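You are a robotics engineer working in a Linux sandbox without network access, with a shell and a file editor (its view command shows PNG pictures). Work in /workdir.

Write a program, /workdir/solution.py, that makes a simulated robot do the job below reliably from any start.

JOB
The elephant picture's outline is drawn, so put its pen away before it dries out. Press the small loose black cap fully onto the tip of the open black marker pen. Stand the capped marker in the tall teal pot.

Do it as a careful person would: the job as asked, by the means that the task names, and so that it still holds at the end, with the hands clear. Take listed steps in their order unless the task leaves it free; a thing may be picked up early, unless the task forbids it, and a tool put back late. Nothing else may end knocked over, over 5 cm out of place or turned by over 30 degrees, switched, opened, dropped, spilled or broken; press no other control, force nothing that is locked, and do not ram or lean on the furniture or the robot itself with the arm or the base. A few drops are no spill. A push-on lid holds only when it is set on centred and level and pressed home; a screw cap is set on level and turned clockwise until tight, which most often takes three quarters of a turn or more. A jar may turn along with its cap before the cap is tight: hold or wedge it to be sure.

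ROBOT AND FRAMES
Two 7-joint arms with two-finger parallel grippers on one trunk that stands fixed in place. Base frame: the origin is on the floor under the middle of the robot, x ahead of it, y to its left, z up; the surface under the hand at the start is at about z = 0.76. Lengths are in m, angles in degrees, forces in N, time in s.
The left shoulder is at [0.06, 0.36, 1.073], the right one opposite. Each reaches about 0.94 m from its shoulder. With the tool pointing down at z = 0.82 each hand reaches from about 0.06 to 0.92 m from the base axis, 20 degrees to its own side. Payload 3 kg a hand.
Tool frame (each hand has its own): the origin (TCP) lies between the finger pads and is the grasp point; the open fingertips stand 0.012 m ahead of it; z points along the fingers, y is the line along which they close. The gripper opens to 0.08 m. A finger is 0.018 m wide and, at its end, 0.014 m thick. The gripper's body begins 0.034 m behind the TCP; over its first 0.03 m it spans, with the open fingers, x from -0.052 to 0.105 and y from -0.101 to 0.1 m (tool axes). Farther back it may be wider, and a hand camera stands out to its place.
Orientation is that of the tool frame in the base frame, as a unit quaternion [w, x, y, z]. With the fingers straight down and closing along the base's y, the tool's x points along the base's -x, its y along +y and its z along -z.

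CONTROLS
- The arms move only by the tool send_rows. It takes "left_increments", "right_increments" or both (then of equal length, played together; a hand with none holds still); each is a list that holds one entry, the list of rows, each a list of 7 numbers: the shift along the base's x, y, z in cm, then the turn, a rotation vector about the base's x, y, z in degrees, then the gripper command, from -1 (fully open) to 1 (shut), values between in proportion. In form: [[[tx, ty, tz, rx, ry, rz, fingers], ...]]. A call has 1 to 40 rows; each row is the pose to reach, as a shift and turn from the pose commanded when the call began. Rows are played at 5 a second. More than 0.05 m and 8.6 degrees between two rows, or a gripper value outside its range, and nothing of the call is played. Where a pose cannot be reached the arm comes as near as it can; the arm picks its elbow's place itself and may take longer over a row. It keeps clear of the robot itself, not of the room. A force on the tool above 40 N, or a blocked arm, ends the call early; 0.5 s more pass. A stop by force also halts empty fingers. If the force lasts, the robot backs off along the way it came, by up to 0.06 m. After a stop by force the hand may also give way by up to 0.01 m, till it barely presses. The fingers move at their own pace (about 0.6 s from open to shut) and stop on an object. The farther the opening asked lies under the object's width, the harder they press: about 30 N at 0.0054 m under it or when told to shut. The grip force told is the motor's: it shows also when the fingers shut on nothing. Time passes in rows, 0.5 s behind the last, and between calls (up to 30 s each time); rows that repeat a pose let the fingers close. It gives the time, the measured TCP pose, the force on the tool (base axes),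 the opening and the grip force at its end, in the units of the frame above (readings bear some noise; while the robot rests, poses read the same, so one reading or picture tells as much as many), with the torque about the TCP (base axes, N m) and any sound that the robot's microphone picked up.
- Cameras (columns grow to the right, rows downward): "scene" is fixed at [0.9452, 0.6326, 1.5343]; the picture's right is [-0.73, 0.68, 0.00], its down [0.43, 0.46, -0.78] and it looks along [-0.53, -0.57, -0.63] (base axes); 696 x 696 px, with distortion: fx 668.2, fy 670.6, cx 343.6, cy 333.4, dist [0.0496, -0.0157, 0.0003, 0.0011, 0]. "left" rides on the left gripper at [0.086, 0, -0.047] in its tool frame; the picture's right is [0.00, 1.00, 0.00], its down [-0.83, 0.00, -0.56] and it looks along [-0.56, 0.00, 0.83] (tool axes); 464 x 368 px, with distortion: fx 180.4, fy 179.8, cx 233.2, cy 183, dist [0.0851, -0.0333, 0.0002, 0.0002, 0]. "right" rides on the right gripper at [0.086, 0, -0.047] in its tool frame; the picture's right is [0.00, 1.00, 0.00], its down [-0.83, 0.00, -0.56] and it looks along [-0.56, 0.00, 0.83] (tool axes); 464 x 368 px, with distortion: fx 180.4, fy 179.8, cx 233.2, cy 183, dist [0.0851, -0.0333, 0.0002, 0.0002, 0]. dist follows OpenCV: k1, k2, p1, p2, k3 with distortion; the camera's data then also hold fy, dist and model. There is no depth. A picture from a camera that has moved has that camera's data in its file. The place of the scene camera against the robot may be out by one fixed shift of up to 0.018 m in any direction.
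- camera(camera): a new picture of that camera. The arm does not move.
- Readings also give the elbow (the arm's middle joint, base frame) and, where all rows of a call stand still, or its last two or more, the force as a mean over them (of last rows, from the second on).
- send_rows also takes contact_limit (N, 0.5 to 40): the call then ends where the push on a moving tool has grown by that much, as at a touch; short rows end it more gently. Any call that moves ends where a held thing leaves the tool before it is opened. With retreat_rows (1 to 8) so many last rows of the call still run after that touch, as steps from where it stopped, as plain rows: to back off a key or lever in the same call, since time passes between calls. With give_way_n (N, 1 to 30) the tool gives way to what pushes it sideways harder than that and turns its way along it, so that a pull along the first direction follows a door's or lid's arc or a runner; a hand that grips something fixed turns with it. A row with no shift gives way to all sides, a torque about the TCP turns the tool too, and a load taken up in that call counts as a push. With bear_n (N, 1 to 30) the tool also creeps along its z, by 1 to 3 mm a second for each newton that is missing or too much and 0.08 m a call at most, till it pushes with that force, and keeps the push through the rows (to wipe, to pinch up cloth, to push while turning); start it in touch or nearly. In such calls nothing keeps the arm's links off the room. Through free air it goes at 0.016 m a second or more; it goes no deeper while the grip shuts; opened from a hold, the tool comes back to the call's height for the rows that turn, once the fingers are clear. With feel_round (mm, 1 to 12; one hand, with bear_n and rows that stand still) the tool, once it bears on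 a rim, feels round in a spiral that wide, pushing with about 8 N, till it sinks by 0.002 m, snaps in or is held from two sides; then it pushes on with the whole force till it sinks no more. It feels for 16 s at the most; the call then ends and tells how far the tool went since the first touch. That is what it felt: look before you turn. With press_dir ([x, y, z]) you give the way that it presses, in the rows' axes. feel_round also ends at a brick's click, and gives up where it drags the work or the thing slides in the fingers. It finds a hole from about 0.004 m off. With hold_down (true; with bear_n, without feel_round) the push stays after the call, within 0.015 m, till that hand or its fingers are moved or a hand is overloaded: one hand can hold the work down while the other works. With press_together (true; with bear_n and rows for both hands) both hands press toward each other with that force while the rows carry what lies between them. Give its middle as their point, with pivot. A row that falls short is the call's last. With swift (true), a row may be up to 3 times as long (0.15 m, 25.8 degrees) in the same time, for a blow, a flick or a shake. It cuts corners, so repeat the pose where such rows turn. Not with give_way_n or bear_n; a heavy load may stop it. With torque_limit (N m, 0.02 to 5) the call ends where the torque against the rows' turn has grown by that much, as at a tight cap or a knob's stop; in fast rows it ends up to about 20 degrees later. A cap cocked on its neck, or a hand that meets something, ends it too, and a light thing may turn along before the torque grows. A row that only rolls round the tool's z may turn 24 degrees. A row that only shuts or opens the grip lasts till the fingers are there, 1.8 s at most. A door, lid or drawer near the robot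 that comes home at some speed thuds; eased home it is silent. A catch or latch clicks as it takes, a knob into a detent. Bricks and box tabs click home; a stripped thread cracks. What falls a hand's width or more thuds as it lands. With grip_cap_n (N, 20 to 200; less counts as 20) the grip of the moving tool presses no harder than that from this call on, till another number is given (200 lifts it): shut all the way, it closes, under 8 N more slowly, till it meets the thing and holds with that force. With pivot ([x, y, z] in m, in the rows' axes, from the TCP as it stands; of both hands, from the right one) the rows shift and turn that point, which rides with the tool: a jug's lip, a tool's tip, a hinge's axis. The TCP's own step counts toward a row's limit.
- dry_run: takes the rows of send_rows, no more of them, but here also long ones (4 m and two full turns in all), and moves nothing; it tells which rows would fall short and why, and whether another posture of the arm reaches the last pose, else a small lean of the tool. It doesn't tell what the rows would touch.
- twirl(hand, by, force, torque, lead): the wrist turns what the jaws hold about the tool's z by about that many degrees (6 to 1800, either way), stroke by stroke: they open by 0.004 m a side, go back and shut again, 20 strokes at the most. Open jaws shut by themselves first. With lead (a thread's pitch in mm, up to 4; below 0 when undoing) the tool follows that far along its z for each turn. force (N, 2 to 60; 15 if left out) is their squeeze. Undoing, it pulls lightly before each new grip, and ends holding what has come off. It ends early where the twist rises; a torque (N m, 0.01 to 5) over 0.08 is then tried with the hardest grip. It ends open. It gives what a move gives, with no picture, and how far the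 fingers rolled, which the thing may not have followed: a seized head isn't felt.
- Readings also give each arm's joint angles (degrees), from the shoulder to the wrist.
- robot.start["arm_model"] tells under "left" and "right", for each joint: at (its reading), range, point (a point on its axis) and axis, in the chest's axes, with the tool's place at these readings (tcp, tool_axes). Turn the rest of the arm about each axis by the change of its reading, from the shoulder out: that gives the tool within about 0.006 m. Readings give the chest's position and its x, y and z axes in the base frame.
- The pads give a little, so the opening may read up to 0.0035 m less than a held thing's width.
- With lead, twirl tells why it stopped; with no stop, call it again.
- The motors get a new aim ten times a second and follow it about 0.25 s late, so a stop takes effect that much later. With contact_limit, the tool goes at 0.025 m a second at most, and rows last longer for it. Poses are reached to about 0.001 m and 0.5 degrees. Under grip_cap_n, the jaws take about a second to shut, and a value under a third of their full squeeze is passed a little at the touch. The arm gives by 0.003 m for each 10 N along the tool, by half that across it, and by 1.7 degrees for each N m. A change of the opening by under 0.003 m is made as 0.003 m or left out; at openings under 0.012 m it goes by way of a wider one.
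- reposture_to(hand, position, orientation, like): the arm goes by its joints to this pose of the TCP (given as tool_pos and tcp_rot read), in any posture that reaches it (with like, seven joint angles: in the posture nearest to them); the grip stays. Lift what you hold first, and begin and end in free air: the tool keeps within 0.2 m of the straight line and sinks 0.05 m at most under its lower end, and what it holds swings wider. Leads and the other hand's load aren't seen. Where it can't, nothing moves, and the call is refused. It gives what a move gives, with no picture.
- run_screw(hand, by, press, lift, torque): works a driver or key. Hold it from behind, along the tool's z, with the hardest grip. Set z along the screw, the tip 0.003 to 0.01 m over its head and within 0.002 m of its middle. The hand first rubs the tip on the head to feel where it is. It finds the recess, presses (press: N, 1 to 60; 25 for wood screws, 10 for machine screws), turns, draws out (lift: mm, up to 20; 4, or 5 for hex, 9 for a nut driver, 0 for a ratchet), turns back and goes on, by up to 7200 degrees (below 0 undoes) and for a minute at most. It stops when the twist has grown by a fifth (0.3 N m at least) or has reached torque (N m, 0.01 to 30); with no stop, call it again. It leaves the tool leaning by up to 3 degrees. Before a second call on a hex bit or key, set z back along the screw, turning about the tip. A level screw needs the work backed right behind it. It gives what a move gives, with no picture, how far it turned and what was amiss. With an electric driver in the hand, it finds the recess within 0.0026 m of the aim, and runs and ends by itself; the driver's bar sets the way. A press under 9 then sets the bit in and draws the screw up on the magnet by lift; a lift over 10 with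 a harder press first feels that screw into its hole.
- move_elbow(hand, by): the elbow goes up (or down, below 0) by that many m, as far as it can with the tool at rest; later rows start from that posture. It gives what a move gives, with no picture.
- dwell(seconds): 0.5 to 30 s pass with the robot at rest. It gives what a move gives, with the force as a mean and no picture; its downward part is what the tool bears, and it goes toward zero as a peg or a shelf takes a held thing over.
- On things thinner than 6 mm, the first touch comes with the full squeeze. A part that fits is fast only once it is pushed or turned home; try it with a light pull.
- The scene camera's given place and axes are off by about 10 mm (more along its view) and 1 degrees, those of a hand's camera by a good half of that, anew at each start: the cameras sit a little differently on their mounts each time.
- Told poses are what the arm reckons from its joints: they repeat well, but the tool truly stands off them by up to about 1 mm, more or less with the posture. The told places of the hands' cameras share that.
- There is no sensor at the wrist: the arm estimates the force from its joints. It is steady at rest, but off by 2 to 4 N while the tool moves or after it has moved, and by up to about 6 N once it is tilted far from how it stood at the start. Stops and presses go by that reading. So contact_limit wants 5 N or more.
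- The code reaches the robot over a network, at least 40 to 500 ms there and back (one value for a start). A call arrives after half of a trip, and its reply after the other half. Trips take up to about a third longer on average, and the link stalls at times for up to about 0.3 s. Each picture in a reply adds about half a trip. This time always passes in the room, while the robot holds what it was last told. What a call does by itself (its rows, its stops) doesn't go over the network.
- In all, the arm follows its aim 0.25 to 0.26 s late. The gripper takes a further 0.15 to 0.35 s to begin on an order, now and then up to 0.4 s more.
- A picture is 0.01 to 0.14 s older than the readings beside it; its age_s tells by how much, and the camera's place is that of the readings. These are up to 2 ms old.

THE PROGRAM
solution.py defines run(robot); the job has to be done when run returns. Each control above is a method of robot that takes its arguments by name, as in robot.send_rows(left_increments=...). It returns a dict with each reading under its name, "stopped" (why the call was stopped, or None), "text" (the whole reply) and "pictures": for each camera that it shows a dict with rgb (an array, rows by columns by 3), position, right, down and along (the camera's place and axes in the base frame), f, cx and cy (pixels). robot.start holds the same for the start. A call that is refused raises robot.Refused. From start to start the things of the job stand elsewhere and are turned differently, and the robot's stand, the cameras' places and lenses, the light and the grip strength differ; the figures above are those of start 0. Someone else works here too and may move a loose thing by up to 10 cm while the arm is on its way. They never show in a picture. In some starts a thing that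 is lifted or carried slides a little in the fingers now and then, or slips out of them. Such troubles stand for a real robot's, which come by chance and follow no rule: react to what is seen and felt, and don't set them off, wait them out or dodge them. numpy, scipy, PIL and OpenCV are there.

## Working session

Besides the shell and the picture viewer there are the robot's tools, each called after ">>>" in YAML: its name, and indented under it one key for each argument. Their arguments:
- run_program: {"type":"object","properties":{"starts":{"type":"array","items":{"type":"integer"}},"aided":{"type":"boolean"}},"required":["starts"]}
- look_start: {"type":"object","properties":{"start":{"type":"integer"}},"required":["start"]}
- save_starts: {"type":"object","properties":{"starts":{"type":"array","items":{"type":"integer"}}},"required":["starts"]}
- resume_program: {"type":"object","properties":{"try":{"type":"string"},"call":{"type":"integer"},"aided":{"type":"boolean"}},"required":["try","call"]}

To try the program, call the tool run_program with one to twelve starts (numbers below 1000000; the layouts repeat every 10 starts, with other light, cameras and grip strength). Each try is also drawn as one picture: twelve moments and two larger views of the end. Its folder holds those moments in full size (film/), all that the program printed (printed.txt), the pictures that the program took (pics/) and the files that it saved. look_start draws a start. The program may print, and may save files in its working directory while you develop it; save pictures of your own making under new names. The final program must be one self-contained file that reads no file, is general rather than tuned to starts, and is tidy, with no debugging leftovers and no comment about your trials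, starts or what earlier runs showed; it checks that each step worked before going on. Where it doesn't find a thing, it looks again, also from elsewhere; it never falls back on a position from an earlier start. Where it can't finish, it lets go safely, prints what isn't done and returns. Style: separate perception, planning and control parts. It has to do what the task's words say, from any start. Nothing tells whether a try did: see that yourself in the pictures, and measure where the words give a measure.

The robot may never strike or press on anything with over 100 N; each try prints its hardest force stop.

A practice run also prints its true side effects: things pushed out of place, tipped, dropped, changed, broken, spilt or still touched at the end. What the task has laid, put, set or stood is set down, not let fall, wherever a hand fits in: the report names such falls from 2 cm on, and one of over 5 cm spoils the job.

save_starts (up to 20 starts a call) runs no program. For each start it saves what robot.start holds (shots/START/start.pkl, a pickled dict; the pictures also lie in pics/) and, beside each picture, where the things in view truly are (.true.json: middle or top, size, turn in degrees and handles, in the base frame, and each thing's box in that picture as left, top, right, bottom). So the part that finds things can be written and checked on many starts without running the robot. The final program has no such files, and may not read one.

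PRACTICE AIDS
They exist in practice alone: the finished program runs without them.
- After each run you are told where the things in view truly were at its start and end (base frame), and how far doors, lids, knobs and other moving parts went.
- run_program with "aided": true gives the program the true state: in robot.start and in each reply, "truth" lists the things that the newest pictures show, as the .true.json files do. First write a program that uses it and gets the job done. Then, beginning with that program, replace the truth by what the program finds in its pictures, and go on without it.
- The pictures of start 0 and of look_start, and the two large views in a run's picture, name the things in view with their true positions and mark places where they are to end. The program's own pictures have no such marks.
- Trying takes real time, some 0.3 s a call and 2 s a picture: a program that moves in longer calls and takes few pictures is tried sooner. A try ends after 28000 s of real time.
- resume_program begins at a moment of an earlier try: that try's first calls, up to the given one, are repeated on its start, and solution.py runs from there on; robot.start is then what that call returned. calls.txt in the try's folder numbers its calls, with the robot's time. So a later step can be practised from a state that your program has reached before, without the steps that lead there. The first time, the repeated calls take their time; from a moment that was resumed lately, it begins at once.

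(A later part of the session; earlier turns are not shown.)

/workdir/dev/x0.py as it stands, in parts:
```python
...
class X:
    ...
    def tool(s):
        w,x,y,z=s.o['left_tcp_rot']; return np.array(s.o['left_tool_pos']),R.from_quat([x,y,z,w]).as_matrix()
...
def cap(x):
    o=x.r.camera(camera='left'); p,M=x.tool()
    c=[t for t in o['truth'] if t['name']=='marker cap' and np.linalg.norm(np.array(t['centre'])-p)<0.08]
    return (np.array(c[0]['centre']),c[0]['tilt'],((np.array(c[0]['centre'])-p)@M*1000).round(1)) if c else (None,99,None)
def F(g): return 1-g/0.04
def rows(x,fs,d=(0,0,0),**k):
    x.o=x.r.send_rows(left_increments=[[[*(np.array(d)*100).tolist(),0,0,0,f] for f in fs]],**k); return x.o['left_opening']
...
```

>>> resume_program:
  try: "036_start230"
  call: 54
  aided: true

```text
start 230: the program ran to its end; ended at 851 s after 721 calls; force stops 12, the hardest at 62 N; side effects: black marker is still touched; picture: runs/039_start230/film.png
truly, at the start (base frame, m): marker pen middle [0.743, -0.079, 0.765], turned 75.0 degrees; brush pot middle [0.413, 0.37, 0.81], turned -8.0 degrees; marker cap middle [0.57, -0.039, 0.781], turned -90.0 degrees; stick-on mirror middle [0.632, 0.119, 0.762], turned -90.0 degrees; paint jar middle [0.758, -0.127, 0.779], turned -118.0 degrees; stick-on mirror middle [0.659, 0.124, 0.762], turned -90.0 degrees; backing card middle [0.65, 0.1, 0.76], turned -78.0 degrees; stick-on mirror middle [0.641, 0.076, 0.762], turned -90.0 degrees; elephant picture middle [0.731, -0.221, 0.762], turned -107.0 degrees; blank board middle [0.68, 0.36, 0.762], turned -97.0 degrees; paint jar lid middle [0.772, -0.177, 0.77], turned -90.0 degrees; stick-on mirror middle [0.668, 0.081, 0.762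], turned -90.0 degrees; flat paintbrush middle [0.668, -0.303, 0.767], turned 45.0 degrees; marker cap middle [0.642, 0.484, 0.766], turned 85.0 degrees
truly, at the end (base frame, m): marker pen middle [0.518, -0.35, 0.91], turned 90.0 degrees; brush pot middle [0.413, 0.37, 0.81], turned -8.0 degrees; marker cap middle [0.613, -0.06, 0.781], turned -98.0 degrees; stick-on mirror middle [0.641, 0.076, 0.762], turned -90.0 degrees; stick-on mirror middle [0.668, 0.081, 0.762], turned -90.0 degrees; paint jar middle [0.758, -0.127, 0.779], turned -118.0 degrees; backing card middle [0.65, 0.1, 0.76], turned -78.0 degrees; stick-on mirror middle [0.632, 0.119, 0.762], turned -90.0 degrees; tape roll middle [0.63, -0.387, 0.763], turned 96.0 degrees; stick-on mirror middle [0.659, 0.124, 0.762], turned -90.0 degrees; paint jar lid middle [0.772, -0.177, 0.77], turned -90.0 degrees; elephant picture middle [0.731, -0.221, 0.762], turned -107.0 degrees; flat paintbrush middle [0.668, -0.303, 0.767], turned 45.0 degrees; eraser middle [0.62, -0.5, 0.766], turned -65.0 degrees; pencil middle [0.734, -0.392, 0.763], turned -14.0 degrees; mixing cup middle [0.75, -0.445, 0.776], turned -90.0 degrees
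direct ---------X------X----------------------- 0.0108 0.0114 23.4
staged16 ------X--------------------------------- 0.011 0.011 23.6
staged13 -----------X-------X---X---X------------ 0.0106 0.011 23.2
high --XX--X----------X-6-------------------- 0.0108 0.0112 23.2
```

```bash
cd /workdir && cat dev/x0.py > solution.py && cat >> solution.py <<'E'
import re
def run(robot):
    x=X(robot); rng=np.random.default_rng(2); res={}
    M_=('cap20','rising','ramp','deep','gap9')
    for i in range(250):
        method=M_[i%5]
        c,tilt,rel=cap(x)
        if tilt>5: print('fell',method,i); break
        off=rng.uniform(-1.2,1.2,2)
        p,M=x.tool(); goal=c+M@np.array([*off,-8.3 if method!='deep' else -4])*1e-3
        rows(x,[F(.036)]*2,goal-p,grip_cap_n=200)
        if method=='cap20': rows(x,[1]*6,grip_cap_n=20)
        if method=='deep': rows(x,[1]*3)
        if method=='gap9': rows(x,[F(.009)]*3)
        if method=='ramp': rows(x,[F(g) for g in (.016,.016,.013,.010,.007,.007)])
        if method=='rising':
            x.o=x.r.send_rows(left_increments=[[[0,0,0.05*j,0,0,0,1] for j in range(1,6)]])
        s=x.o['stopped']
        res.setdefault(method,[]).append((s and (re.search(r'at (\d+) N',s) or [0,s])[1],off.round(1).tolist(),x.o['left_opening'],x.o['left_grasp_force']))
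        if method=='rising': rows(x,[1],(0,0,-0.0006))
        rows(x,[F(.036)]*2)
    for m,v in res.items(): print(m,len(v),[a[:2] for a in v if a[0]],min(a[2] for a in v),max(a[2] for a in v),min(a[3] for a in v),max(a[3] for a in v))
E
```

```text
(no output)
```

>>> resume_program:
  try: "036_start230"
  call: 54
  aided: true

```text
start 230: the program ran to its end; ended at 1231 s after 1050 calls; force stops 15, the hardest at 40 N; side effects: black marker is still touched; picture: runs/040_start230/film.png
truly, at the start (base frame, m): marker pen middle [0.743, -0.079, 0.765], turned 75.0 degrees; brush pot middle [0.413, 0.37, 0.81], turned -8.0 degrees; marker cap middle [0.57, -0.039, 0.781], turned -90.0 degrees; stick-on mirror middle [0.632, 0.119, 0.762], turned -90.0 degrees; paint jar middle [0.758, -0.127, 0.779], turned -118.0 degrees; stick-on mirror middle [0.659, 0.124, 0.762], turned -90.0 degrees; backing card middle [0.65, 0.1, 0.76], turned -78.0 degrees; stick-on mirror middle [0.641, 0.076, 0.762], turned -90.0 degrees; elephant picture middle [0.731, -0.221, 0.762], turned -107.0 degrees; blank board middle [0.68, 0.36, 0.762], turned -97.0 degrees; paint jar lid middle [0.772, -0.177, 0.77], turned -90.0 degrees; stick-on mirror middle [0.668, 0.081, 0.762], turned -90.0 degrees; flat paintbrush middle [0.668, -0.303, 0.767], turned 45.0 degrees; marker cap middle [0.642, 0.484, 0.766], turned 85.0 degrees
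truly, at the end (base frame, m): marker pen middle [0.518, -0.35, 0.91], turned 90.0 degrees; brush pot middle [0.413, 0.37, 0.81], turned -8.0 degrees; marker cap middle [0.531, -0.013, 0.781], turned -98.0 degrees; stick-on mirror middle [0.641, 0.076, 0.762], turned -90.0 degrees; backing card middle [0.65, 0.1, 0.76], turned -78.0 degrees; stick-on mirror middle [0.632, 0.119, 0.762], turned -90.0 degrees; stick-on mirror middle [0.668, 0.081, 0.762], turned -90.0 degrees; tape roll middle [0.63, -0.387, 0.763], turned 96.0 degrees; stick-on mirror middle [0.659, 0.124, 0.762], turned -90.0 degrees; flat paintbrush middle [0.668, -0.303, 0.767], turned 45.0 degrees; eraser middle [0.62, -0.5, 0.766], turned -65.0 degrees; pencil middle [0.734, -0.392, 0.763], turned -14.0 degrees; paint jar middle [0.758, -0.127, 0.779], turned -118.0 degrees; mixing cup middle [0.75, -0.445, 0.776], turned -90.0 degrees; elephant picture middle [0.731, -0.221, 0.762], turned -107.0 degrees; paint jar lid middle [0.772, -0.177, 0.77], turned -90.0 degrees
cap20 50 [('40', [-1.1, -1.2])] 0.011 0.0114 16.5 21.2
rising 50 [('40', [1.0, 0.8]), ('40', [0.3, -0.5]), ('40', [0.5, -0.6]), ('40', [-0.4, 0.3]), ('40', [-1.1, 0.1]), ('40', [0.7, 0.3]), ('40', [-0.7, -0.7]), ('40', [0.5, -1.0])] 0.011 0.011 23.4 24.7
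ramp 50 [] 0.011 0.011 16.2 17.4
deep 50 [('40', [-1.1, -0.7]), ('40', [0.8, 0.6]), ('40', [0.3, -0.9]), ('40', [0.3, -0.6]), ('40', [-1.0, 0.7])] 0.011 0.011 23.3 24.5
gap9 50 [] 0.011 0.011 16.3 17.8
```

```bash
cd /workdir && cat dev/x0.py > solution.py && cat >> solution.py <<'E'
def run(robot):
    x=X(robot); rng=np.random.default_rng(2)
    def rep(): return (x.o['left_opening'],x.o['left_grasp_force'],(x.o['stopped'] or '')[:20])
    for method in ('gap9','gap9','gap8','gap7','cap20','cap20'):
        c,tilt,rel=cap(x)
        p,M=x.tool(); goal=c+M@np.array([0,0,-8.3])*1e-3
        rows(x,[F(.036)]*2,goal-p,grip_cap_n=200); out=[]
        if method=='cap20': f=1; rows(x,[1]*6,grip_cap_n=20)
        else: f=F(int(method[3:])*1e-3); rows(x,[f]*3)
        out.append(rep())
        rows(x,[f]*2,(0,0,0.005)); out.append(rep())
        rows(x,[1]*3,grip_cap_n=200); out.append(rep())
        rows(x,[1]*3); out.append(rep())
        print(method,out,cap(x)[1:])
        rows(x,[1]*2,(0,0,-0.0045))
        rows(x,[F(.036)]*2)
E
```

```text
(no output)
```

>>> resume_program:
  try: "036_start230"
  call: 54
  aided: true

```text
start 230: the program ran to its end; ended at 131 s after 54 calls; force stops 0; side effects: black marker is still touched; picture: runs/041_start230/film.png
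truly, at the start (base frame, m): marker pen middle [0.743, -0.079, 0.765], turned 75.0 degrees; brush pot middle [0.413, 0.37, 0.81], turned -8.0 degrees; marker cap middle [0.57, -0.039, 0.781], turned -90.0 degrees; stick-on mirror middle [0.632, 0.119, 0.762], turned -90.0 degrees; paint jar middle [0.758, -0.127, 0.779], turned -118.0 degrees; stick-on mirror middle [0.659, 0.124, 0.762], turned -90.0 degrees; backing card middle [0.65, 0.1, 0.76], turned -78.0 degrees; stick-on mirror middle [0.641, 0.076, 0.762], turned -90.0 degrees; elephant picture middle [0.731, -0.221, 0.762], turned -107.0 degrees; blank board middle [0.68, 0.36, 0.762], turned -97.0 degrees; paint jar lid middle [0.772, -0.177, 0.77], turned -90.0 degrees; stick-on mirror middle [0.668, 0.081, 0.762], turned -90.0 degrees; flat paintbrush middle [0.668, -0.303, 0.767], turned 45.0 degrees; marker cap middle [0.642, 0.484, 0.766], turned 85.0 degrees
truly, at the end (base frame, m): marker pen middle [0.518, -0.35, 0.91], turned 90.0 degrees; brush pot middle [0.413, 0.37, 0.81], turned -8.0 degrees; marker cap middle [0.57, -0.039, 0.781], turned -97.0 degrees; stick-on mirror middle [0.641, 0.076, 0.762], turned -90.0 degrees; stick-on mirror middle [0.668, 0.081, 0.762], turned -90.0 degrees; backing card middle [0.65, 0.1, 0.76], turned -78.0 degrees; stick-on mirror middle [0.632, 0.119, 0.762], turned -90.0 degrees; tape roll middle [0.63, -0.387, 0.763], turned 96.0 degrees; stick-on mirror middle [0.659, 0.124, 0.762], turned -90.0 degrees; flat paintbrush middle [0.668, -0.303, 0.767], turned 45.0 degrees; paint jar middle [0.758, -0.127, 0.779], turned -118.0 degrees; eraser middle [0.62, -0.5, 0.766], turned -65.0 degrees; elephant picture middle [0.731, -0.221, 0.762], turned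 -107.0 degrees; paint jar lid middle [0.772, -0.177, 0.77], turned -90.0 degrees; pencil middle [0.734, -0.392, 0.763], turned -14.0 degrees; mixing cup middle [0.75, -0.445, 0.776], turned -90.0 degrees
gap9 [(0.0114, 21.1, ''), (0.0114, 20.6, ''), (0.0114, 20.1, ''), (0.0114, 20.7, '')] (0, array([-0.9, -0.1,  8.3]))
gap9 [(0.011, 17.4, ''), (0.011, 17.3, ''), (0.011, 16.7, ''), (0.011, 16.2, '')] (0, array([0.4, 0.3, 8.3]))
gap8 [(0.011, 16.8, ''), (0.011, 17.1, ''), (0.011, 16.6, ''), (0.011, 16.7, '')] (0, array([-0.6, -0. ,  8.3]))
gap7 [(0.011, 17.4, ''), (0.011, 16.4, ''), (0.011, 17.2, ''), (0.011, 16.9, '')] (0, array([ 0.1, -0.1,  7.8]))
cap20 [(0.011, 17.3, ''), (0.011, 17.2, ''), (0.011, 16.2, ''), (0.011, 16.7, '')] (0, array([-0.1, -0. , 11.2]))
cap20 [(0.011, 16.6, ''), (0.011, 16.3, ''), (0.011, 16.8, ''), (0.011, 16.8, '')] (0, array([ 0.2, -0.1,  7.7]))
```

```bash
cd /workdir; ls; cat mk.sh; wc -l src/*.py; ls runs | tail -15; cat dev/x0.py
```

```text
__pycache__
dev
mk.sh
pics
runs
shots
solution.py
src
start0
tl.py
#!/bin/sh
# ./mk.sh [extra files]: join the parts into solution.py
cd /workdir; cat src/[a-y]_*.py "$@" > solution.py; python3 -m py_compile solution.py && wc -l solution.py
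  166 src/a_head.py
  150 src/b_view.py
  466 src/c_rod.py
  341 src/d_plan.py
  129 src/e_ctrl.py
  561 src/f_job.py
   73 src/z_dev.py
   53 src/z_fault.py
   22 src/z_mouth.py
   36 src/z_resume.py
 1997 total
036_start230
036_start231
036_start232
036_start233
036_start234
036_start235
036_start236
036_start237
036_start238
036_start239
037_start230
038_start230
039_start230
040_start230
041_start230
import numpy as np
from scipy.spatial.transform import Rotation as R
class X:
    def __init__(s,robot): s.r=robot; s.o=robot.start
    def tool(s):
        w,x,y,z=s.o['left_tcp_rot']; return np.array(s.o['left_tool_pos']),R.from_quat([x,y,z,w]).as_matrix()
    def st(s,tag):
        o=s.r.camera(camera='left'); p,M=s.tool()
        print(tag,[(t['name'][:10],t['centre'],t['tilt'],(((np.array(t['centre'])-p)@M)*1000).round().tolist()) for t in o['truth'] if t['name'] in('marker pen','brush pot') or t['name']=='marker cap' and t['centre'][2]>0.8])
    def go(s,d,f=0.0,n=3,rot=(0,0,0),**k):
        rows=[[*(np.array(d)*100*(i+1)/n).tolist(),*(np.array(rot)*(i+1)/n).tolist(),f] for i in range(n)]
        s.o=o=s.r.send_rows(left_increments=[rows],**k); print('  ',o['left_tool_pos'],o['left_opening'],o['left_ft_force'],o['left_wrist_torque'],(o['stopped'] or '')[:60]); return o
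def cap(x):
    o=x.r.camera(camera='left'); p,M=x.tool()
    c=[t for t in o['truth'] if t['name']=='marker cap' and np.linalg.norm(np.array(t['centre'])-p)<0.08]
    return (np.array(c[0]['centre']),c[0]['tilt'],((np.array(c[0]['centre'])-p)@M*1000).round(1)) if c else (None,99,None)
def F(g): return 1-g/0.04
def rows(x,fs,d=(0,0,0),**k):
    x.o=x.r.send_rows(left_increments=[[[*(np.array(d)*100).tolist(),0,0,0,f] for f in fs]],**k); return x.o['left_opening']
def tgo(x,d=(0,0,0),rot=(0,0,0),g=None,n=3,about=(0,0,0),**k):
    p,M=x.tool(); d=M@np.array(d)*1e-3; rot=M@np.array(rot,float); a=M@np.array(about)*1e-3
    g0=x.o['left_opening']; g=g0 if g is None else g
    rs=[]
    for i in range(n):
        t=(i+1)/n; sh=d*t+a-R.from_rotvec(rot*t,degrees=True).apply(a)
        rs.append([*(sh*100).tolist(),*(rot*t).tolist(),F(g)])
    x.o=o=x.r.send_rows(left_increments=[rs+rs[-1:]],**k)
    c=cap(x); print(np.round(np.array(o['left_ft_force'])@M,1),np.round(np.array(o['left_wrist_torque'])@M,2),o['left_opening'],o['right_opening'],c[1:],(o['stopped'] or '')[:40],[l for l in o['text'].split('\n') if 'heard' in l])
```

```bash
cd /workdir; cat src/a_head.py src/e_ctrl.py
```

```text
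"""Press the loose cap onto the open black marker and stand the marker in the teal pot.

The right hand holds the pen across its fingers, the left hand holds the cap along
them; the two are joined in the air and the left hand stands the marker in the pot.

Parts: geometry, perception, planning, control, the job.  Units: m, degrees, N.
"""
from dataclasses import dataclass
from functools import partial
from itertools import product

import cv2
import numpy as np
from scipy.ndimage import map_coordinates
from scipy.optimize import least_squares
from scipy.spatial.transform import Rotation

MM = 0.001
TABLE = 0.76
WHOLE_TABLE = (np.array([0.6, 0.0]), 0.65)      # middle and half width of where things may be
UP = np.array([0.0, 0.0, 1.0])
TOOL_X, TOOL_Y, TOOL_Z = np.eye(3)
HANDS = ("left", "right")
PEN_HAND, CAP_HAND = "right", "left"


# ======================================================================== geometry

def unit(v):
    v = np.asarray(v, float)
    return v / np.maximum(np.linalg.norm(v, axis=-1, keepdims=True), 1e-12)


def length(v):
    return float(np.linalg.norm(v))


def turn(rotvec):
    return Rotation.from_rotvec(np.array(rotvec, float), degrees=True).as_matrix()


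def rotvec_of(matrix):
    return Rotation.from_matrix(matrix).as_rotvec(degrees=True)


def angle_between(a, b):
    return float(np.degrees(np.arccos(np.clip(unit(a) @ unit(b), -1, 1))))


def swing(a, b):
    """The shortest turn, as a rotation vector, that takes direction a to b."""
    return unit(np.cross(a, b)) * angle_between(a, b)


def heading(azimuth, elevation=0.0):
    az, el = np.radians(azimuth), np.radians(elevation)
    return np.stack([np.cos(az) * np.cos(el), np.sin(az) * np.cos(el), np.sin(el) + 0 * az], axis=-1)


def azimuth_of(v):
    return float(np.degrees(np.arctan2(v[1], v[0])))


def frame(z, x):
    """Axes with the given z, and x as near as can be to the given one."""
    z = unit(z)
    x = unit(x - z * (z @ x))
    return np.column_stack([x, np.cross(z, x), z])


def at_height(point, z):
    return np.array([point[0], point[1], z])


def distance_to_pot(points, pot):
    """Least level distance of any of the points from the pot's middle."""
    return 1.0 if pot is None else np.linalg.norm((points - pot)[..., :2], axis=-1).min()


@dataclass
class Pose:
    p: np.ndarray
    R: np.ndarray

    def __mul__(self, other):
        return Pose(self.apply(other.p), self.R @ other.R)

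    def apply(self, points):
        return points @ self.R.T + self.p

    def inverse(self):
        return Pose(-self.p @ self.R, self.R.T)

    def shifted(self, by):
        return Pose(self.p + by, self.R)

    def at_height(self, z):
        return Pose(at_height(self.p, z), self.R)


@dataclass(frozen=True)
class Shape:
    """The dark body of a round thing: radii at stations along its axis."""
    name: str
    stations: tuple
    radii: tuple
    plain: tuple    # the stretch that bears no label
    clip: tuple     # the stretch along which a clip may widen one side
    front: float    # station of the tip, of the mouth or of the cap's top

    def radius(self, station):
        return np.interp(station, self.stations, self.radii)


def shape_in_mm(name, profile, plain, front, clip=(0, 0)):
    parts = [*np.array(profile).T, plain, clip]
    return Shape(name, *(tuple(np.array(part) * MM) for part in parts), front * MM)


BARREL = [(-65.5, 3.6), (-64.5, 4.1), (-60, 4.1), (-59, 4.75), (31.5, 4.75)]
PEN = shape_in_mm("pen", BARREL + [(32.5, 4.1), (46.5, 4.1), (55.5, 2.6), (56.5, 2.0)],
                  (34, 50), 65.5)
CAP = shape_in_mm("cap", [(-21, 4.3), (-19.5, 5.3), (21, 5.3)], (-16, 16), 21, clip=(-18, 18))
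MARKER = shape_in_mm("capped marker", BARREL + [(32.5, 5.3), (72.5, 5.3), (74, 4.3)],
                     (36, 68), 74, clip=(35, 71))
POT = shape_in_mm("pot", [(-100, 38), (0, 38)], (0, 0), 0)
CLIP_HEIGHT = 2.8 * MM
POT_RADIUS, POT_RIM = 37 * MM, TABLE + 0.1


@dataclass(eq=False)
class Rod:
    """A shape in its place; the axis points to its front."""
    shape: Shape
    centre: np.ndarray
    axis: np.ndarray
    clip: np.ndarray = None     # the line across the axis on which a clip lies, if known

    def point(self, station):
        return self.centre + np.multiply.outer(station, self.axis)

    def moved(self, pose):
        return Rod(self.shape, pose.apply(self.centre), pose.R @ self.axis)

    def reversed(self):
        """End for end, with the dark body in the same place."""
        return Rod(self.shape, 2 * self.middle - self.centre, -self.axis, self.clip)

    @property
    def ends(self):
        return self.point(np.array([self.shape.stations[0], self.shape.front]))

    @property
    def middle(self):
        """Of the dark body."""
        return self.point((self.shape.stations[0] + self.shape.stations[-1]) / 2)

    @property
    def front(self):
        return self.point(self.shape.front)

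    @property
    def upright(self):
        return abs(self.axis[2]) > 0.7


# ========================================================================= control

class Setback(Exception):
    """A step went wrong; the job can go on from how things are now."""


class GiveUp(Exception):
    """The job cannot be finished."""


class Body:
    """The two arms, what their hands hold, and the cameras."""

    def __init__(self, robot):
        self.robot, self.reading = robot, robot.start
        self.aim = {hand: self.pose(hand) for hand in HANDS}
        self.gap = {hand: self.opening(hand) for hand in HANDS}
        self.held = dict.fromkeys(HANDS)        # rods in their tools' frames
        self.dropped = []                       # rods where they were last held
        self.sounds = []                        # the reports of what was heard
        pictures = robot.start["pictures"]
        self.cameras = {hand: HandCamera(pictures[hand], self.pose(hand)) for hand in HANDS}
        self.first_views = {hand: self.cameras[hand].view(pictures[hand], self.opening(hand))
                            for hand in HANDS}

    def pose(self, hand):
        w, x, y, z = self.reading[hand + "_tcp_rot"]
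        return Pose(np.array(self.reading[hand + "_tool_pos"], float),
                    Rotation.from_quat([x, y, z, w]).as_matrix())

    def opening(self, hand):
        return self.reading[hand + "_opening"]

    def force(self, hand):
        return np.array(self.reading[hand + "_ft_force"], float)

    def heard(self, sound):
        return any(sound in report for report in self.sounds)

    def load(self, hand):
        """The held rod in the base frame."""
        return self.held[hand].moved(self.pose(hand))

    def look(self, name):
        picture = self.robot.camera(camera=name)["pictures"][name]
        if name == "scene":
            return View(picture, told_pose(picture))
        return self.cameras[name].view(picture, self.opening(name))

    def _play(self, paths, options):
        """One call of rows; returns why it stopped, or None."""
        rows = {}
        for hand, poses in paths.items():
            start, fingers = self.aim[hand], float(np.clip(1 - self.gap[hand] / 0.04, -1, 1))
            rows[hand + "_increments"] = [[
                (100 * (pose.p - start.p)).tolist() + rotvec_of(pose.R @ start.R.T).tolist()
                + [fingers] for pose in poses]]
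        try:
            self.reading = self.robot.send_rows(**rows, **options)
        except self.robot.Refused as refusal:
            raise Setback(f"a move was refused ({refusal})") from refusal
        self.sounds += [line for line in self.reading["text"].splitlines() if "heard" in line]
        stopped = self.reading["stopped"]
        astray = stopped or "bear_n" in options or "out of reach" in self.reading["text"]
        for hand, poses in paths.items():
            self.aim[hand] = self.pose(hand) if astray else poses[-1]
        self._check_loads()
        return stopped

    def _check_loads(self):
        lost = [hand for hand in HANDS if self.held[hand] and self.opening(hand) < 5 * MM]
        for hand in lost:
            self.dropped.append(self.load(hand))
            self.held[hand] = None
        if lost:
            raise Setback(f"the {self.dropped[-1].shape.name} slipped out of the fingers")

    def run(self, goals, step=0.035, rest=0, **options):
        """Move hands together on straight lines; returns why they stopped early, or None."""
        count = max(rows_needed(hand, self.aim[hand], goal, step) for hand, goal in goals.items())
        paths = {hand: path(hand, self.aim[hand], goal, count) + [goal] * rest
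                 for hand, goal in goals.items()}
        for first in range(0, count + rest, 40):
            stopped = self._play({h: poses[first:first + 40] for h, poses in paths.items()}, options)
            if stopped:
                return stopped
        return None

    def move(self, hand, goal, step=0.035, rest=0):
        """Move through free air, and check that the hand got there."""
        stopped = self.run({hand: goal}, step, rest)
        if not stopped and length(self.pose(hand).p - goal.p) > 5 * MM:
            stopped = self.run({hand: goal}, step, rest=3)
        if stopped or length(self.pose(hand).p - goal.p) > 8 * MM:
            self.aim[hand] = self.pose(hand)
            raise Setback(f"the {hand} hand did not get where it should ({stopped or 'out of reach'})")

    def touch(self, hand, goal, step=5 * MM, limit=6):
        """Move slowly; returns whether the hand met something on the way."""
        return self.run({hand: goal}, step, contact_limit=limit) is not None

    def rise(self, hand, height):
        if self.aim[hand].p[2] < height - 5 * MM:
            self.run({hand: self.aim[hand].at_height(height)}, step=0.025)

    def travel(self, hand, goal, height=TRAVEL):
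        """Up to a safe height, across, and down to the goal."""
        height += overhang(self.held[hand])
        self.rise(hand, height)
        if goal.p[2] < height - 5 * MM:
            self.move(hand, goal.at_height(height))
        self.move(hand, goal)

    def fingers(self, hand, gap):
        self.gap[hand] = gap
        self.run({hand: self.aim[hand]}, rest=2)

    def grip(self, hand, hold, widths):
        """Shut the fingers; returns whether they stopped on something of the right width."""
        self.fingers(hand, 0)
        if widths[0] < self.opening(hand) < widths[1]:
            self.held[hand] = hold
        return self.held[hand] is not None

    def release(self, hand, gap):
        self.held[hand] = None
        self.fingers(hand, gap)
```

```bash
cd /workdir; sed -n 1,420p src/f_job.py
```

```text
# ========================================================================= the job

WIDTHS = {PEN: (7 * MM, 10.6 * MM), MARKER: (7 * MM, 14.5 * MM), CAP: (9.5 * MM, 14.5 * MM)}
MOST_STEPS, MOST_SETBACKS = 45, 14


class Job:
    def __init__(self, robot):
        self.body = Body(robot)
        self.views = []                                 # of the table, the newest last
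        self.leads = {PEN: [], CAP: [], MARKER: []}     # places worth a close look
        self.moves = dict.fromkeys(self.leads, 0)       # how often each was laid elsewhere
        self.failed = []                                # hands and poses that led to a setback
        self.attempt = None                             # the hand and pose being tried
        self.pot = None                                 # the middle of its rim
        self.pot_home = None                            # where it belongs, while it is moved aside
        self.meetings_tried = self.setbacks = 0
        self.capped = self.potted = False

    def note(self, setback):
        print(f"Trying again: {setback}.")
        self.setbacks += 1
        if self.attempt:
            self.failed.append(self.attempt)
            self.attempt = None
        if self.setbacks > MOST_SETBACKS:
            raise GiveUp("too many steps went wrong")

    # ------------------------------------------------------------------ looking

    def look(self, hand):
        view = self.body.look(hand)
        self.views = self.views[-11:] + [view]
        return view

    def make_room(self, hand, *places):
        """Send the other hand out of the way of a hand that is to go to these places."""
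        body, idle = self.body, other(hand)
        goal = rest_pose(idle, body.held[idle], self.pot, (body.aim[hand].p, *places))
        if length(body.aim[idle].p - goal.p) > 0.02:
            body.travel(idle, goal)

    def look_out(self, hand, pose):
        """A view from a pose; wherever it shows the pot, that is noted."""
        self.make_room(hand, pose.p)
        if not self.body.held[hand]:
            self.body.gap[hand] = 0.08
        self.body.travel(hand, pose)
        view = self.look(hand)
        score, point = find_pot(view, *(WHOLE_TABLE if self.pot is None else (self.pot, 0.15)))
        if score > POT_SCORE:
            self.pot = point
        return view

    def survey(self):
        """Look over the table, find where the hands' cameras sit, and note what is where."""
        body = self.body
        goals = dict(lookouts()[:2])
        body.gap = dict.fromkeys(HANDS, 0.08)
        body.run(goals)
        self.views = list(body.first_views.values())
        for hand in HANDS:
            views = [body.first_views[hand], self.look(hand)]
            if body.cameras[hand].calibrate(views) < 0.55:
                views.append(self.look_out(hand, goals[hand].at_height(TRAVEL)))
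                if body.cameras[hand].calibrate(views) < 0.35:
                    raise GiveUp(f"the {hand} camera does not show its fingers")
        for shape in (PEN, CAP):
            self.leads[shape] = ranked_places(self.views, shape)
        sightings = [find_pot(view, *WHOLE_TABLE) for view in self.views + [body.look("scene")]]
        self.pot = next((point for score, point in sightings if score > POT_SCORE), None)

    def safe_height(self, *points):
        """TCP height for crossing between these points: higher where the pot is near."""
        line = np.linspace(points[0], points[-1], 12)
        if self.pot is not None and distance_to_pot(line, self.pot) > 0.2:
            return TABLE + 0.12
        return TRAVEL

    def inspect(self, shape, point):
        """Look closely at a place, from several sides if need be; returns the rod there, or None."""
        height = TRAVEL + 0.02 if shape is MARKER else self.safe_height(point)
        hand = max((taker(shape), other(taker(shape))),
                   key=lambda hand: min(len(viewpoints(hand, point, height)), 3))
        views, glimpsed = [], False
        for pose in viewpoints(hand, point, height):
            try:
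                views.append(self.look_out(hand, pose))
            except Setback as setback:
                self.note(setback)
                continue
            found = find_rods(views[-1], shape, point, 0.18)
            rod, glimpsed = confirm_rod(views, found), glimpsed or bool(found)
            may_be_hidden = distance_to_pot(point, self.pot) < 0.15
            if rod or (len(views) > 1 and not glimpsed and not may_be_hidden):
                return rod
        return None

    def find(self, shape):
        """The rod on the table: first where it is thought to be, then from all lookouts."""
        visited = []
        for lookout in [None] + lookouts():
            if lookout:
                self.leads[shape] = ranked_places([self.look_out(*lookout)], shape)
            fresh = [point for point in self.leads[shape]
                     if all(length((point - old)[:2]) > 0.05 for old in visited)]
            for point in fresh[:2]:
                visited += [point] if lookout else []
                rod = self.inspect(shape, point)
                if rod:
                    self.leads[shape] = [rod.centre]
                    return rod
        raise GiveUp(f"the {shape.name} is nowhere to be seen")

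    # ------------------------------------------------------- taking and putting

    def hover(self, rod):
        """Plan a grasp and check it from above; returns the hand, its pose and the rod."""
        body, certainty = self.body, 0.0
        for _ in range(3):
            tolerance = 0.03 + 0.15 * self.moves[rod.shape]
            plan = plan_grasp(rod, self.views, self.pot, self.failed, tolerance)
            if plan is None:
                raise GiveUp(f"the {rod.shape.name} lies where no hand can take it")
            hand, pose = plan
            self.empty(hand)
            self.make_room(hand, pose.p)
            self.attempt = plan
            body.gap[hand] = 0.036 if rod.upright else 0.024
            body.travel(hand, pose.shifted(0.055 * UP), self.safe_height(body.aim[hand].p, pose.p))
            view = self.look(hand)
            quality, seen = fit_on_table(view, rod)
            if all(length((old.p - pose.p)[:2]) > 0.1 for _, old in self.failed):
                quality *= likeness(view, seen)
            if quality < 0.35 or length(seen.middle - rod.middle) > 15 * MM:
                raise Setback(f"the {rod.shape.name} is no longer where it was")
            lead, agrees = abs(front_lead(view, seen)), seen.axis @ rod.axis > 0
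            if agrees or lead < certainty:
                seen = seen if agrees else seen.reversed()
                return hand, follow(pose, rod, seen), seen
            rod, certainty = seen, lead
        raise Setback(f"it is not clear which way the {rod.shape.name} points")

    def pick(self, hand, pose, rod):
        """Go down round a rod, check that it is still there, take it and lift it."""
        body = self.body
        body.move(hand, pose.shifted(0.045 * UP))
        met = body.touch(hand, pose.shifted((0 if rod.upright else 5 * MM) * UP))
        if met and (rod.upright or body.pose(hand).p[2] > pose.p[2] + 9 * MM):
            raise Setback(f"the fingers met something above the {rod.shape.name}")
        view = self.look(hand)
        seen, (share,) = fit_rod([view], rod if rod.upright else settle_on_table(view, rod), on_table)
        aside = length(np.cross(seen.middle - rod.middle, rod.axis))
        if share < 0.35 or aside > 8 * MM:
            raise Setback(f"the {rod.shape.name} is no longer where it was")
        if rod.upright:
            pose, rod = follow(pose, rod, seen), seen
            body.move(hand, pose)
        elif body.touch(hand, pose.shifted(-4 * MM * UP), step=1.5 * MM, limit=5):
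            body.move(hand, body.aim[hand].shifted(0.8 * MM * UP))
        else:
            body.move(hand, pose)
        hold = rod.moved(body.pose(hand).inverse())
        hold = Rod(hold.shape, hold.centre * [1, 0, 1], unit(hold.axis * [1, 0, 1]))
        if not body.grip(hand, hold, WIDTHS[rod.shape]):
            body.release(hand, 0.024)
            raise Setback(f"the fingers did not close on the {rod.shape.name}")
        self.attempt = None
        body.rise(hand, self.safe_height(pose.p))
        if rod.shape is CAP and not rod.upright and mouth_lead(body.look(hand), body.load(hand)) < -0.4:
            body.held[hand] = hold.reversed()

    def empty(self, hand):
        """Set what the hand holds on a clear spot of the table."""
        body = self.body
        hold = body.held[hand]
        if hold is None:
            return
        pots = (self.pot, self.pot_home)
        plan = plan_set_down(hand, hold, body.pose(hand), self.views, pots, self.failed)
        if plan is None:
            raise GiveUp(f"there is no clear spot for the {hold.shape.name}")
        pose, rod = plan
        self.make_room(hand, pose.p)
        self.attempt = hand, pose
        body.travel(hand, pose.shifted(0.03 * UP), self.safe_height(body.aim[hand].p, pose.p))
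        if not body.touch(hand, pose.shifted(5 * MM * UP)):
            body.touch(hand, pose.shifted(-6 * MM * UP), step=1.5 * MM, limit=5)
        body.release(hand, 0.036 if hold.upright else 0.022)
        self.attempt = None
        self.leads[hold.shape] = [rod.centre]
        self.moves[hold.shape] += 1
        body.rise(hand, self.safe_height(pose.p))

    def fetch(self, shape):
        """Take a rod off the table; if the pot is in the hand's way, move that aside first."""
        rod = self.find(shape)
        if not grasp_options(rod, self.pot) and grasp_options(rod, None):
            place = plan_pot_place(self.pot, rod, self.views)
            if place is None:
                raise GiveUp(f"the {shape.name} lies too close to the pot")
            self.carry_pot(place)
            rod = self.find(shape)
        self.pick(*self.hover(rod))

    # ------------------------------------------------------------------ joining

    def meet(self):
        """Bring the held pen to a meeting, with the other hand standing off on its axis."""
        body = self.body
        pen, cap = body.held[PEN_HAND], body.held[CAP_HAND] or CAP_IN_HAND
        meetings = plan_meetings(pen, cap, self.pot)
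        meeting = meetings[self.meetings_tried % len(meetings)]
        self.meetings_tried += 1
        pen_pose = meeting.pen_pose(pen)
        stand_off = meeting.cap_pose(cap, pen.moved(pen_pose), -0.09)
        self.make_room(CAP_HAND, stand_off.p)
        body.travel(CAP_HAND, stand_off)
        body.move(PEN_HAND, pen_pose)
        return meeting

    def gauge(self, meeting):
        """Hold the cap beside the pen and measure both holds with both cameras."""
        body = self.body
        aside = 18 * MM * (meeting.beside + meeting.below)
        for depth in (-0.03, 0.024):
            pose = meeting.cap_pose(body.held[CAP_HAND], body.load(PEN_HAND), depth)
            body.move(CAP_HAND, pose.shifted(aside), step=0.02, rest=1)
        views = {hand: body.look(hand) for hand in HANDS}
        shares = []
        for hand, first in ((PEN_HAND, -6 * MM), (CAP_HAND, 6 * MM)):
            hold, share = fit_held(list(views.values()), views[hand].tool, body.held[hand], (first, 1))
            shares.append(share)
            if share > 0.4:
                body.held[hand] = hold
        body.move(CAP_HAND, body.aim[CAP_HAND].shifted(0.04 * meeting.axis), step=0.02)
        if min(shares) <= 0.4 and self.meetings_tried % 3:
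            raise Setback("the cameras do not show pen and cap clearly")
        if not all(ready_to_join(hand, body.held[hand]) for hand in HANDS):
            raise Setback("pen or cap has shifted too far in the fingers")

    def depth(self):
        """How deep the pen's tip is in the cap."""
        pen = self.body.load(PEN_HAND)
        return (pen.front - self.body.load(CAP_HAND).front) @ pen.axis

    def slide_on(self, meeting):
        """Slide the cap over the tip and up to its bead, feeling for the way where it catches."""
        body = self.body
        pen, cap = body.load(PEN_HAND), body.held[CAP_HAND]
        body.move(CAP_HAND, meeting.cap_pose(cap, pen, -6 * MM), step=0.01)
        body.sounds.clear()
        body.touch(CAP_HAND, meeting.cap_pose(cap, pen, HOME_DEPTH - 3 * MM), 3 * MM)
        for width in (3, 4, None):
            if body.heard("snap") or self.depth() > HOME_DEPTH - 7 * MM:
                return
            if width:
                body.run({CAP_HAND: body.aim[CAP_HAND]}, rest=9, bear_n=8, feel_round=width,
                         press_dir=(-pen.axis).tolist())
        if self.depth() < 6 * MM and self.meetings_tried > 1:
            body.held[CAP_HAND] = cap.reversed()
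        raise Setback("the cap caught on the pen's tip")

    def press(self):
        """Push in small steps until the cap snaps home."""
        body = self.body
        axis = body.load(PEN_HAND).axis
        for _ in range(24):
            if (body.heard("snap") or body.force(CAP_HAND) @ axis > 34
                    or self.depth() > HOME_DEPTH + 6 * MM):
                break
            body.run({CAP_HAND: body.aim[CAP_HAND].shifted(-2 * MM * axis)}, rest=1)

    def relax(self):
        """Take the strain out of the two arms, without pulling."""
        body = self.body
        strain = sum(sign * (body.pose(hand).p - body.aim[hand].p)
                     for hand, sign in ((CAP_HAND, 1), (PEN_HAND, -1)))
        body.run({CAP_HAND: body.aim[CAP_HAND].shifted(0.6 * strain)}, step=4 * MM, rest=1)

    def part(self):
        """Draw the cap's hand back along the pen, if the two hands are close."""
        body = self.body
        if length(body.pose(CAP_HAND).p - body.pose(PEN_HAND).p) < 0.17:
            axis = body.pose(PEN_HAND).R[:, 0]
            if body.held[PEN_HAND]:
                axis = body.load(PEN_HAND).axis
            body.run({CAP_HAND: body.aim[CAP_HAND].shifted(0.09 * axis)}, step=0.012)

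    def join(self):
        """Press the held cap onto the held pen; one hand is left holding the capped marker."""
        body = self.body
        meeting = self.meet()
        self.gauge(meeting)
        pen, cap = body.held[PEN_HAND], body.held[CAP_HAND]
        try:
            self.slide_on(meeting)
            self.press()
            self.relax()
        finally:
            self.capped = body.heard("snap") and not body.heard("pop")
            for hand, hold in ((PEN_HAND, pen), (CAP_HAND, cap)):
                if self.capped and body.held[hand]:
                    body.held[hand] = marker_of(hold)
        if not self.capped:
            raise Setback("the cap did not snap home")
        self.meetings_tried = 0
        if cap.upright:
            self.pass_on()
        else:
            body.release(CAP_HAND, 0.022)

    def hand_over(self):
        """Take the capped marker, which the pen's hand holds, by its cap with the other hand."""
        body = self.body
        body.gap[CAP_HAND] = 0.024
        meeting = self.meet()
        body.move(CAP_HAND, meeting.cap_pose(CAP_IN_HAND, body.load(PEN_HAND), -0.02), step=0.02)
        views = {hand: body.look(hand) for hand in HANDS}
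        hold, share = fit_held(list(views.values()), views[PEN_HAND].tool, body.held[PEN_HAND],
                               (-6 * MM, 1))
        if share < 0.4:
            raise Setback("the cameras do not show the marker clearly")
        body.held[PEN_HAND] = hold
        if not ready_to_join(PEN_HAND, hold):
            raise Setback("the marker has shifted too far in the fingers")
        marker = body.load(PEN_HAND)
        body.move(CAP_HAND, meeting.cap_pose(CAP_IN_HAND, marker, 0), step=0.01)
        if body.touch(CAP_HAND, meeting.cap_pose(CAP_IN_HAND, marker, HOME_DEPTH)):
            raise Setback("the fingers met the marker's end")
        if not body.grip(CAP_HAND, marker_of(CAP_IN_HAND), WIDTHS[MARKER]):
            body.release(CAP_HAND, 0.024)
            raise Setback("the fingers did not close on the marker's cap")
        self.pass_on()

    def pass_on(self):
        """Leave the capped marker to the hand that holds its cap."""
        body = self.body
        tool = body.aim[PEN_HAND]
        body.release(PEN_HAND, 0.04)
        body.move(PEN_HAND, tool.shifted(tool.R @ [-0.02, 0, -0.05]), step=0.02)

    def peel_off(self, side):
        """Take the marker's barrel with the pen's hand and lever the cap off the pad it clings to."""
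        body, hold = self.body, marker_of(PEN_IN_HAND)
        meeting = plan_meetings(PEN_IN_HAND, CAP_IN_HAND, self.pot)[0]
        marker = hold.moved(meeting.pen_pose(hold))
        self.make_room(CAP_HAND, meeting.tip)
        body.travel(CAP_HAND, holding_pose(body.held[CAP_HAND], marker, TOOL_X, meeting.below))
        pose = holding_pose(hold, body.load(CAP_HAND), TOOL_Z, meeting.below)
        body.gap[PEN_HAND] = 0.036
        body.travel(PEN_HAND, pose.shifted(-0.04 * meeting.below))
        if body.touch(PEN_HAND, pose) or not body.grip(PEN_HAND, hold, WIDTHS[MARKER]):
            body.release(PEN_HAND, 0.036)
            body.move(PEN_HAND, pose.shifted(-0.06 * meeting.below))
            raise Setback("the fingers did not close on the marker's barrel")
        body.held[CAP_HAND], tool = None, body.aim[CAP_HAND]
        to_pad, shut = side * tool.R[:, 1], body.opening(CAP_HAND)
        for gap in (0.02, 0.03, 0.04):
            body.gap[CAP_HAND] = gap
            body.run({CAP_HAND: tool.shifted((shut - gap) / 2 * to_pad)}, rest=1)
        hinge = body.load(PEN_HAND).front + max(CAP.radii) * to_pad
        for angle in (10, 20, 30):
            peeled = turned_about(pose, hinge, angle * np.cross(meeting.axis, to_pad))
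            body.run({PEN_HAND: peeled}, step=6 * MM, contact_limit=15)
        body.touch(PEN_HAND, body.aim[PEN_HAND].shifted(-12 * MM * to_pad), limit=20)

    # ------------------------------------------------------------------ the pot

    def measure_marker(self):
        """Hold the marker upright and measure how it hangs from the fingers."""
        body = self.body
        self.make_room(CAP_HAND)
        hold = body.held[CAP_HAND]
        body.travel(CAP_HAND, pot_pose(hold, body.aim[CAP_HAND].p, POT_RIM + 0.035))
        view = body.look(CAP_HAND)
        # Seen so nearly end on, the marker shows its lean well but not how far it has slid.
        seen, share = fit_held([view], view.tool, hold, (-1, 44 * MM), play=MM)
        if share > 0.45:
            body.held[CAP_HAND] = seen

    def locate_pot(self):
        """Find the pot's rim from close by: where it is thought to be, then from all lookouts."""
        body = self.body
        for lookout in [None] + lookouts():
            if lookout:
                self.pot = None
                self.look_out(*lookout)
            if self.pot is not None:
                self.make_room(CAP_HAND, self.pot)
                pose = pot_pose(body.held[CAP_HAND], self.pot, POT_RIM + 0.04)
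                body.travel(CAP_HAND, pose.shifted(-0.04 * pose.R[:, 0]))
                score, point = find_pot(self.look(CAP_HAND), self.pot, 0.2)
                if score > POT_SCORE:
                    self.pot = point
                    return
        raise GiveUp("the teal pot is nowhere to be seen")

    def check_pot(self, hand):
        score, point = find_pot(self.look(hand), self.pot, 0.15)
        moved = length(point - self.pot) > 12 * MM
        if score > POT_SCORE:
            self.pot = point
        if moved or score < POT_SCORE / 2:
            raise Setback("the pot is no longer where it was")

    def carry_pot(self, goal):
        """Take the empty pot by its wall and carry it, just off the table, to a place."""
        body, start = self.body, self.pot
        plan = plan_pot_grip(start, goal)
        if plan is None:
            raise GiveUp("no hand can move the pot")
        hand, pose = plan
        self.empty(hand)
        self.make_room(hand, pose.p, goal)
        body.gap[hand] = 0.036
        body.travel(hand, pose.shifted(0.08 * UP))
        self.check_pot(hand)
        pose = pose.shifted(self.pot - start)
        body.move(hand, pose.shifted(0.035 * UP))
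```

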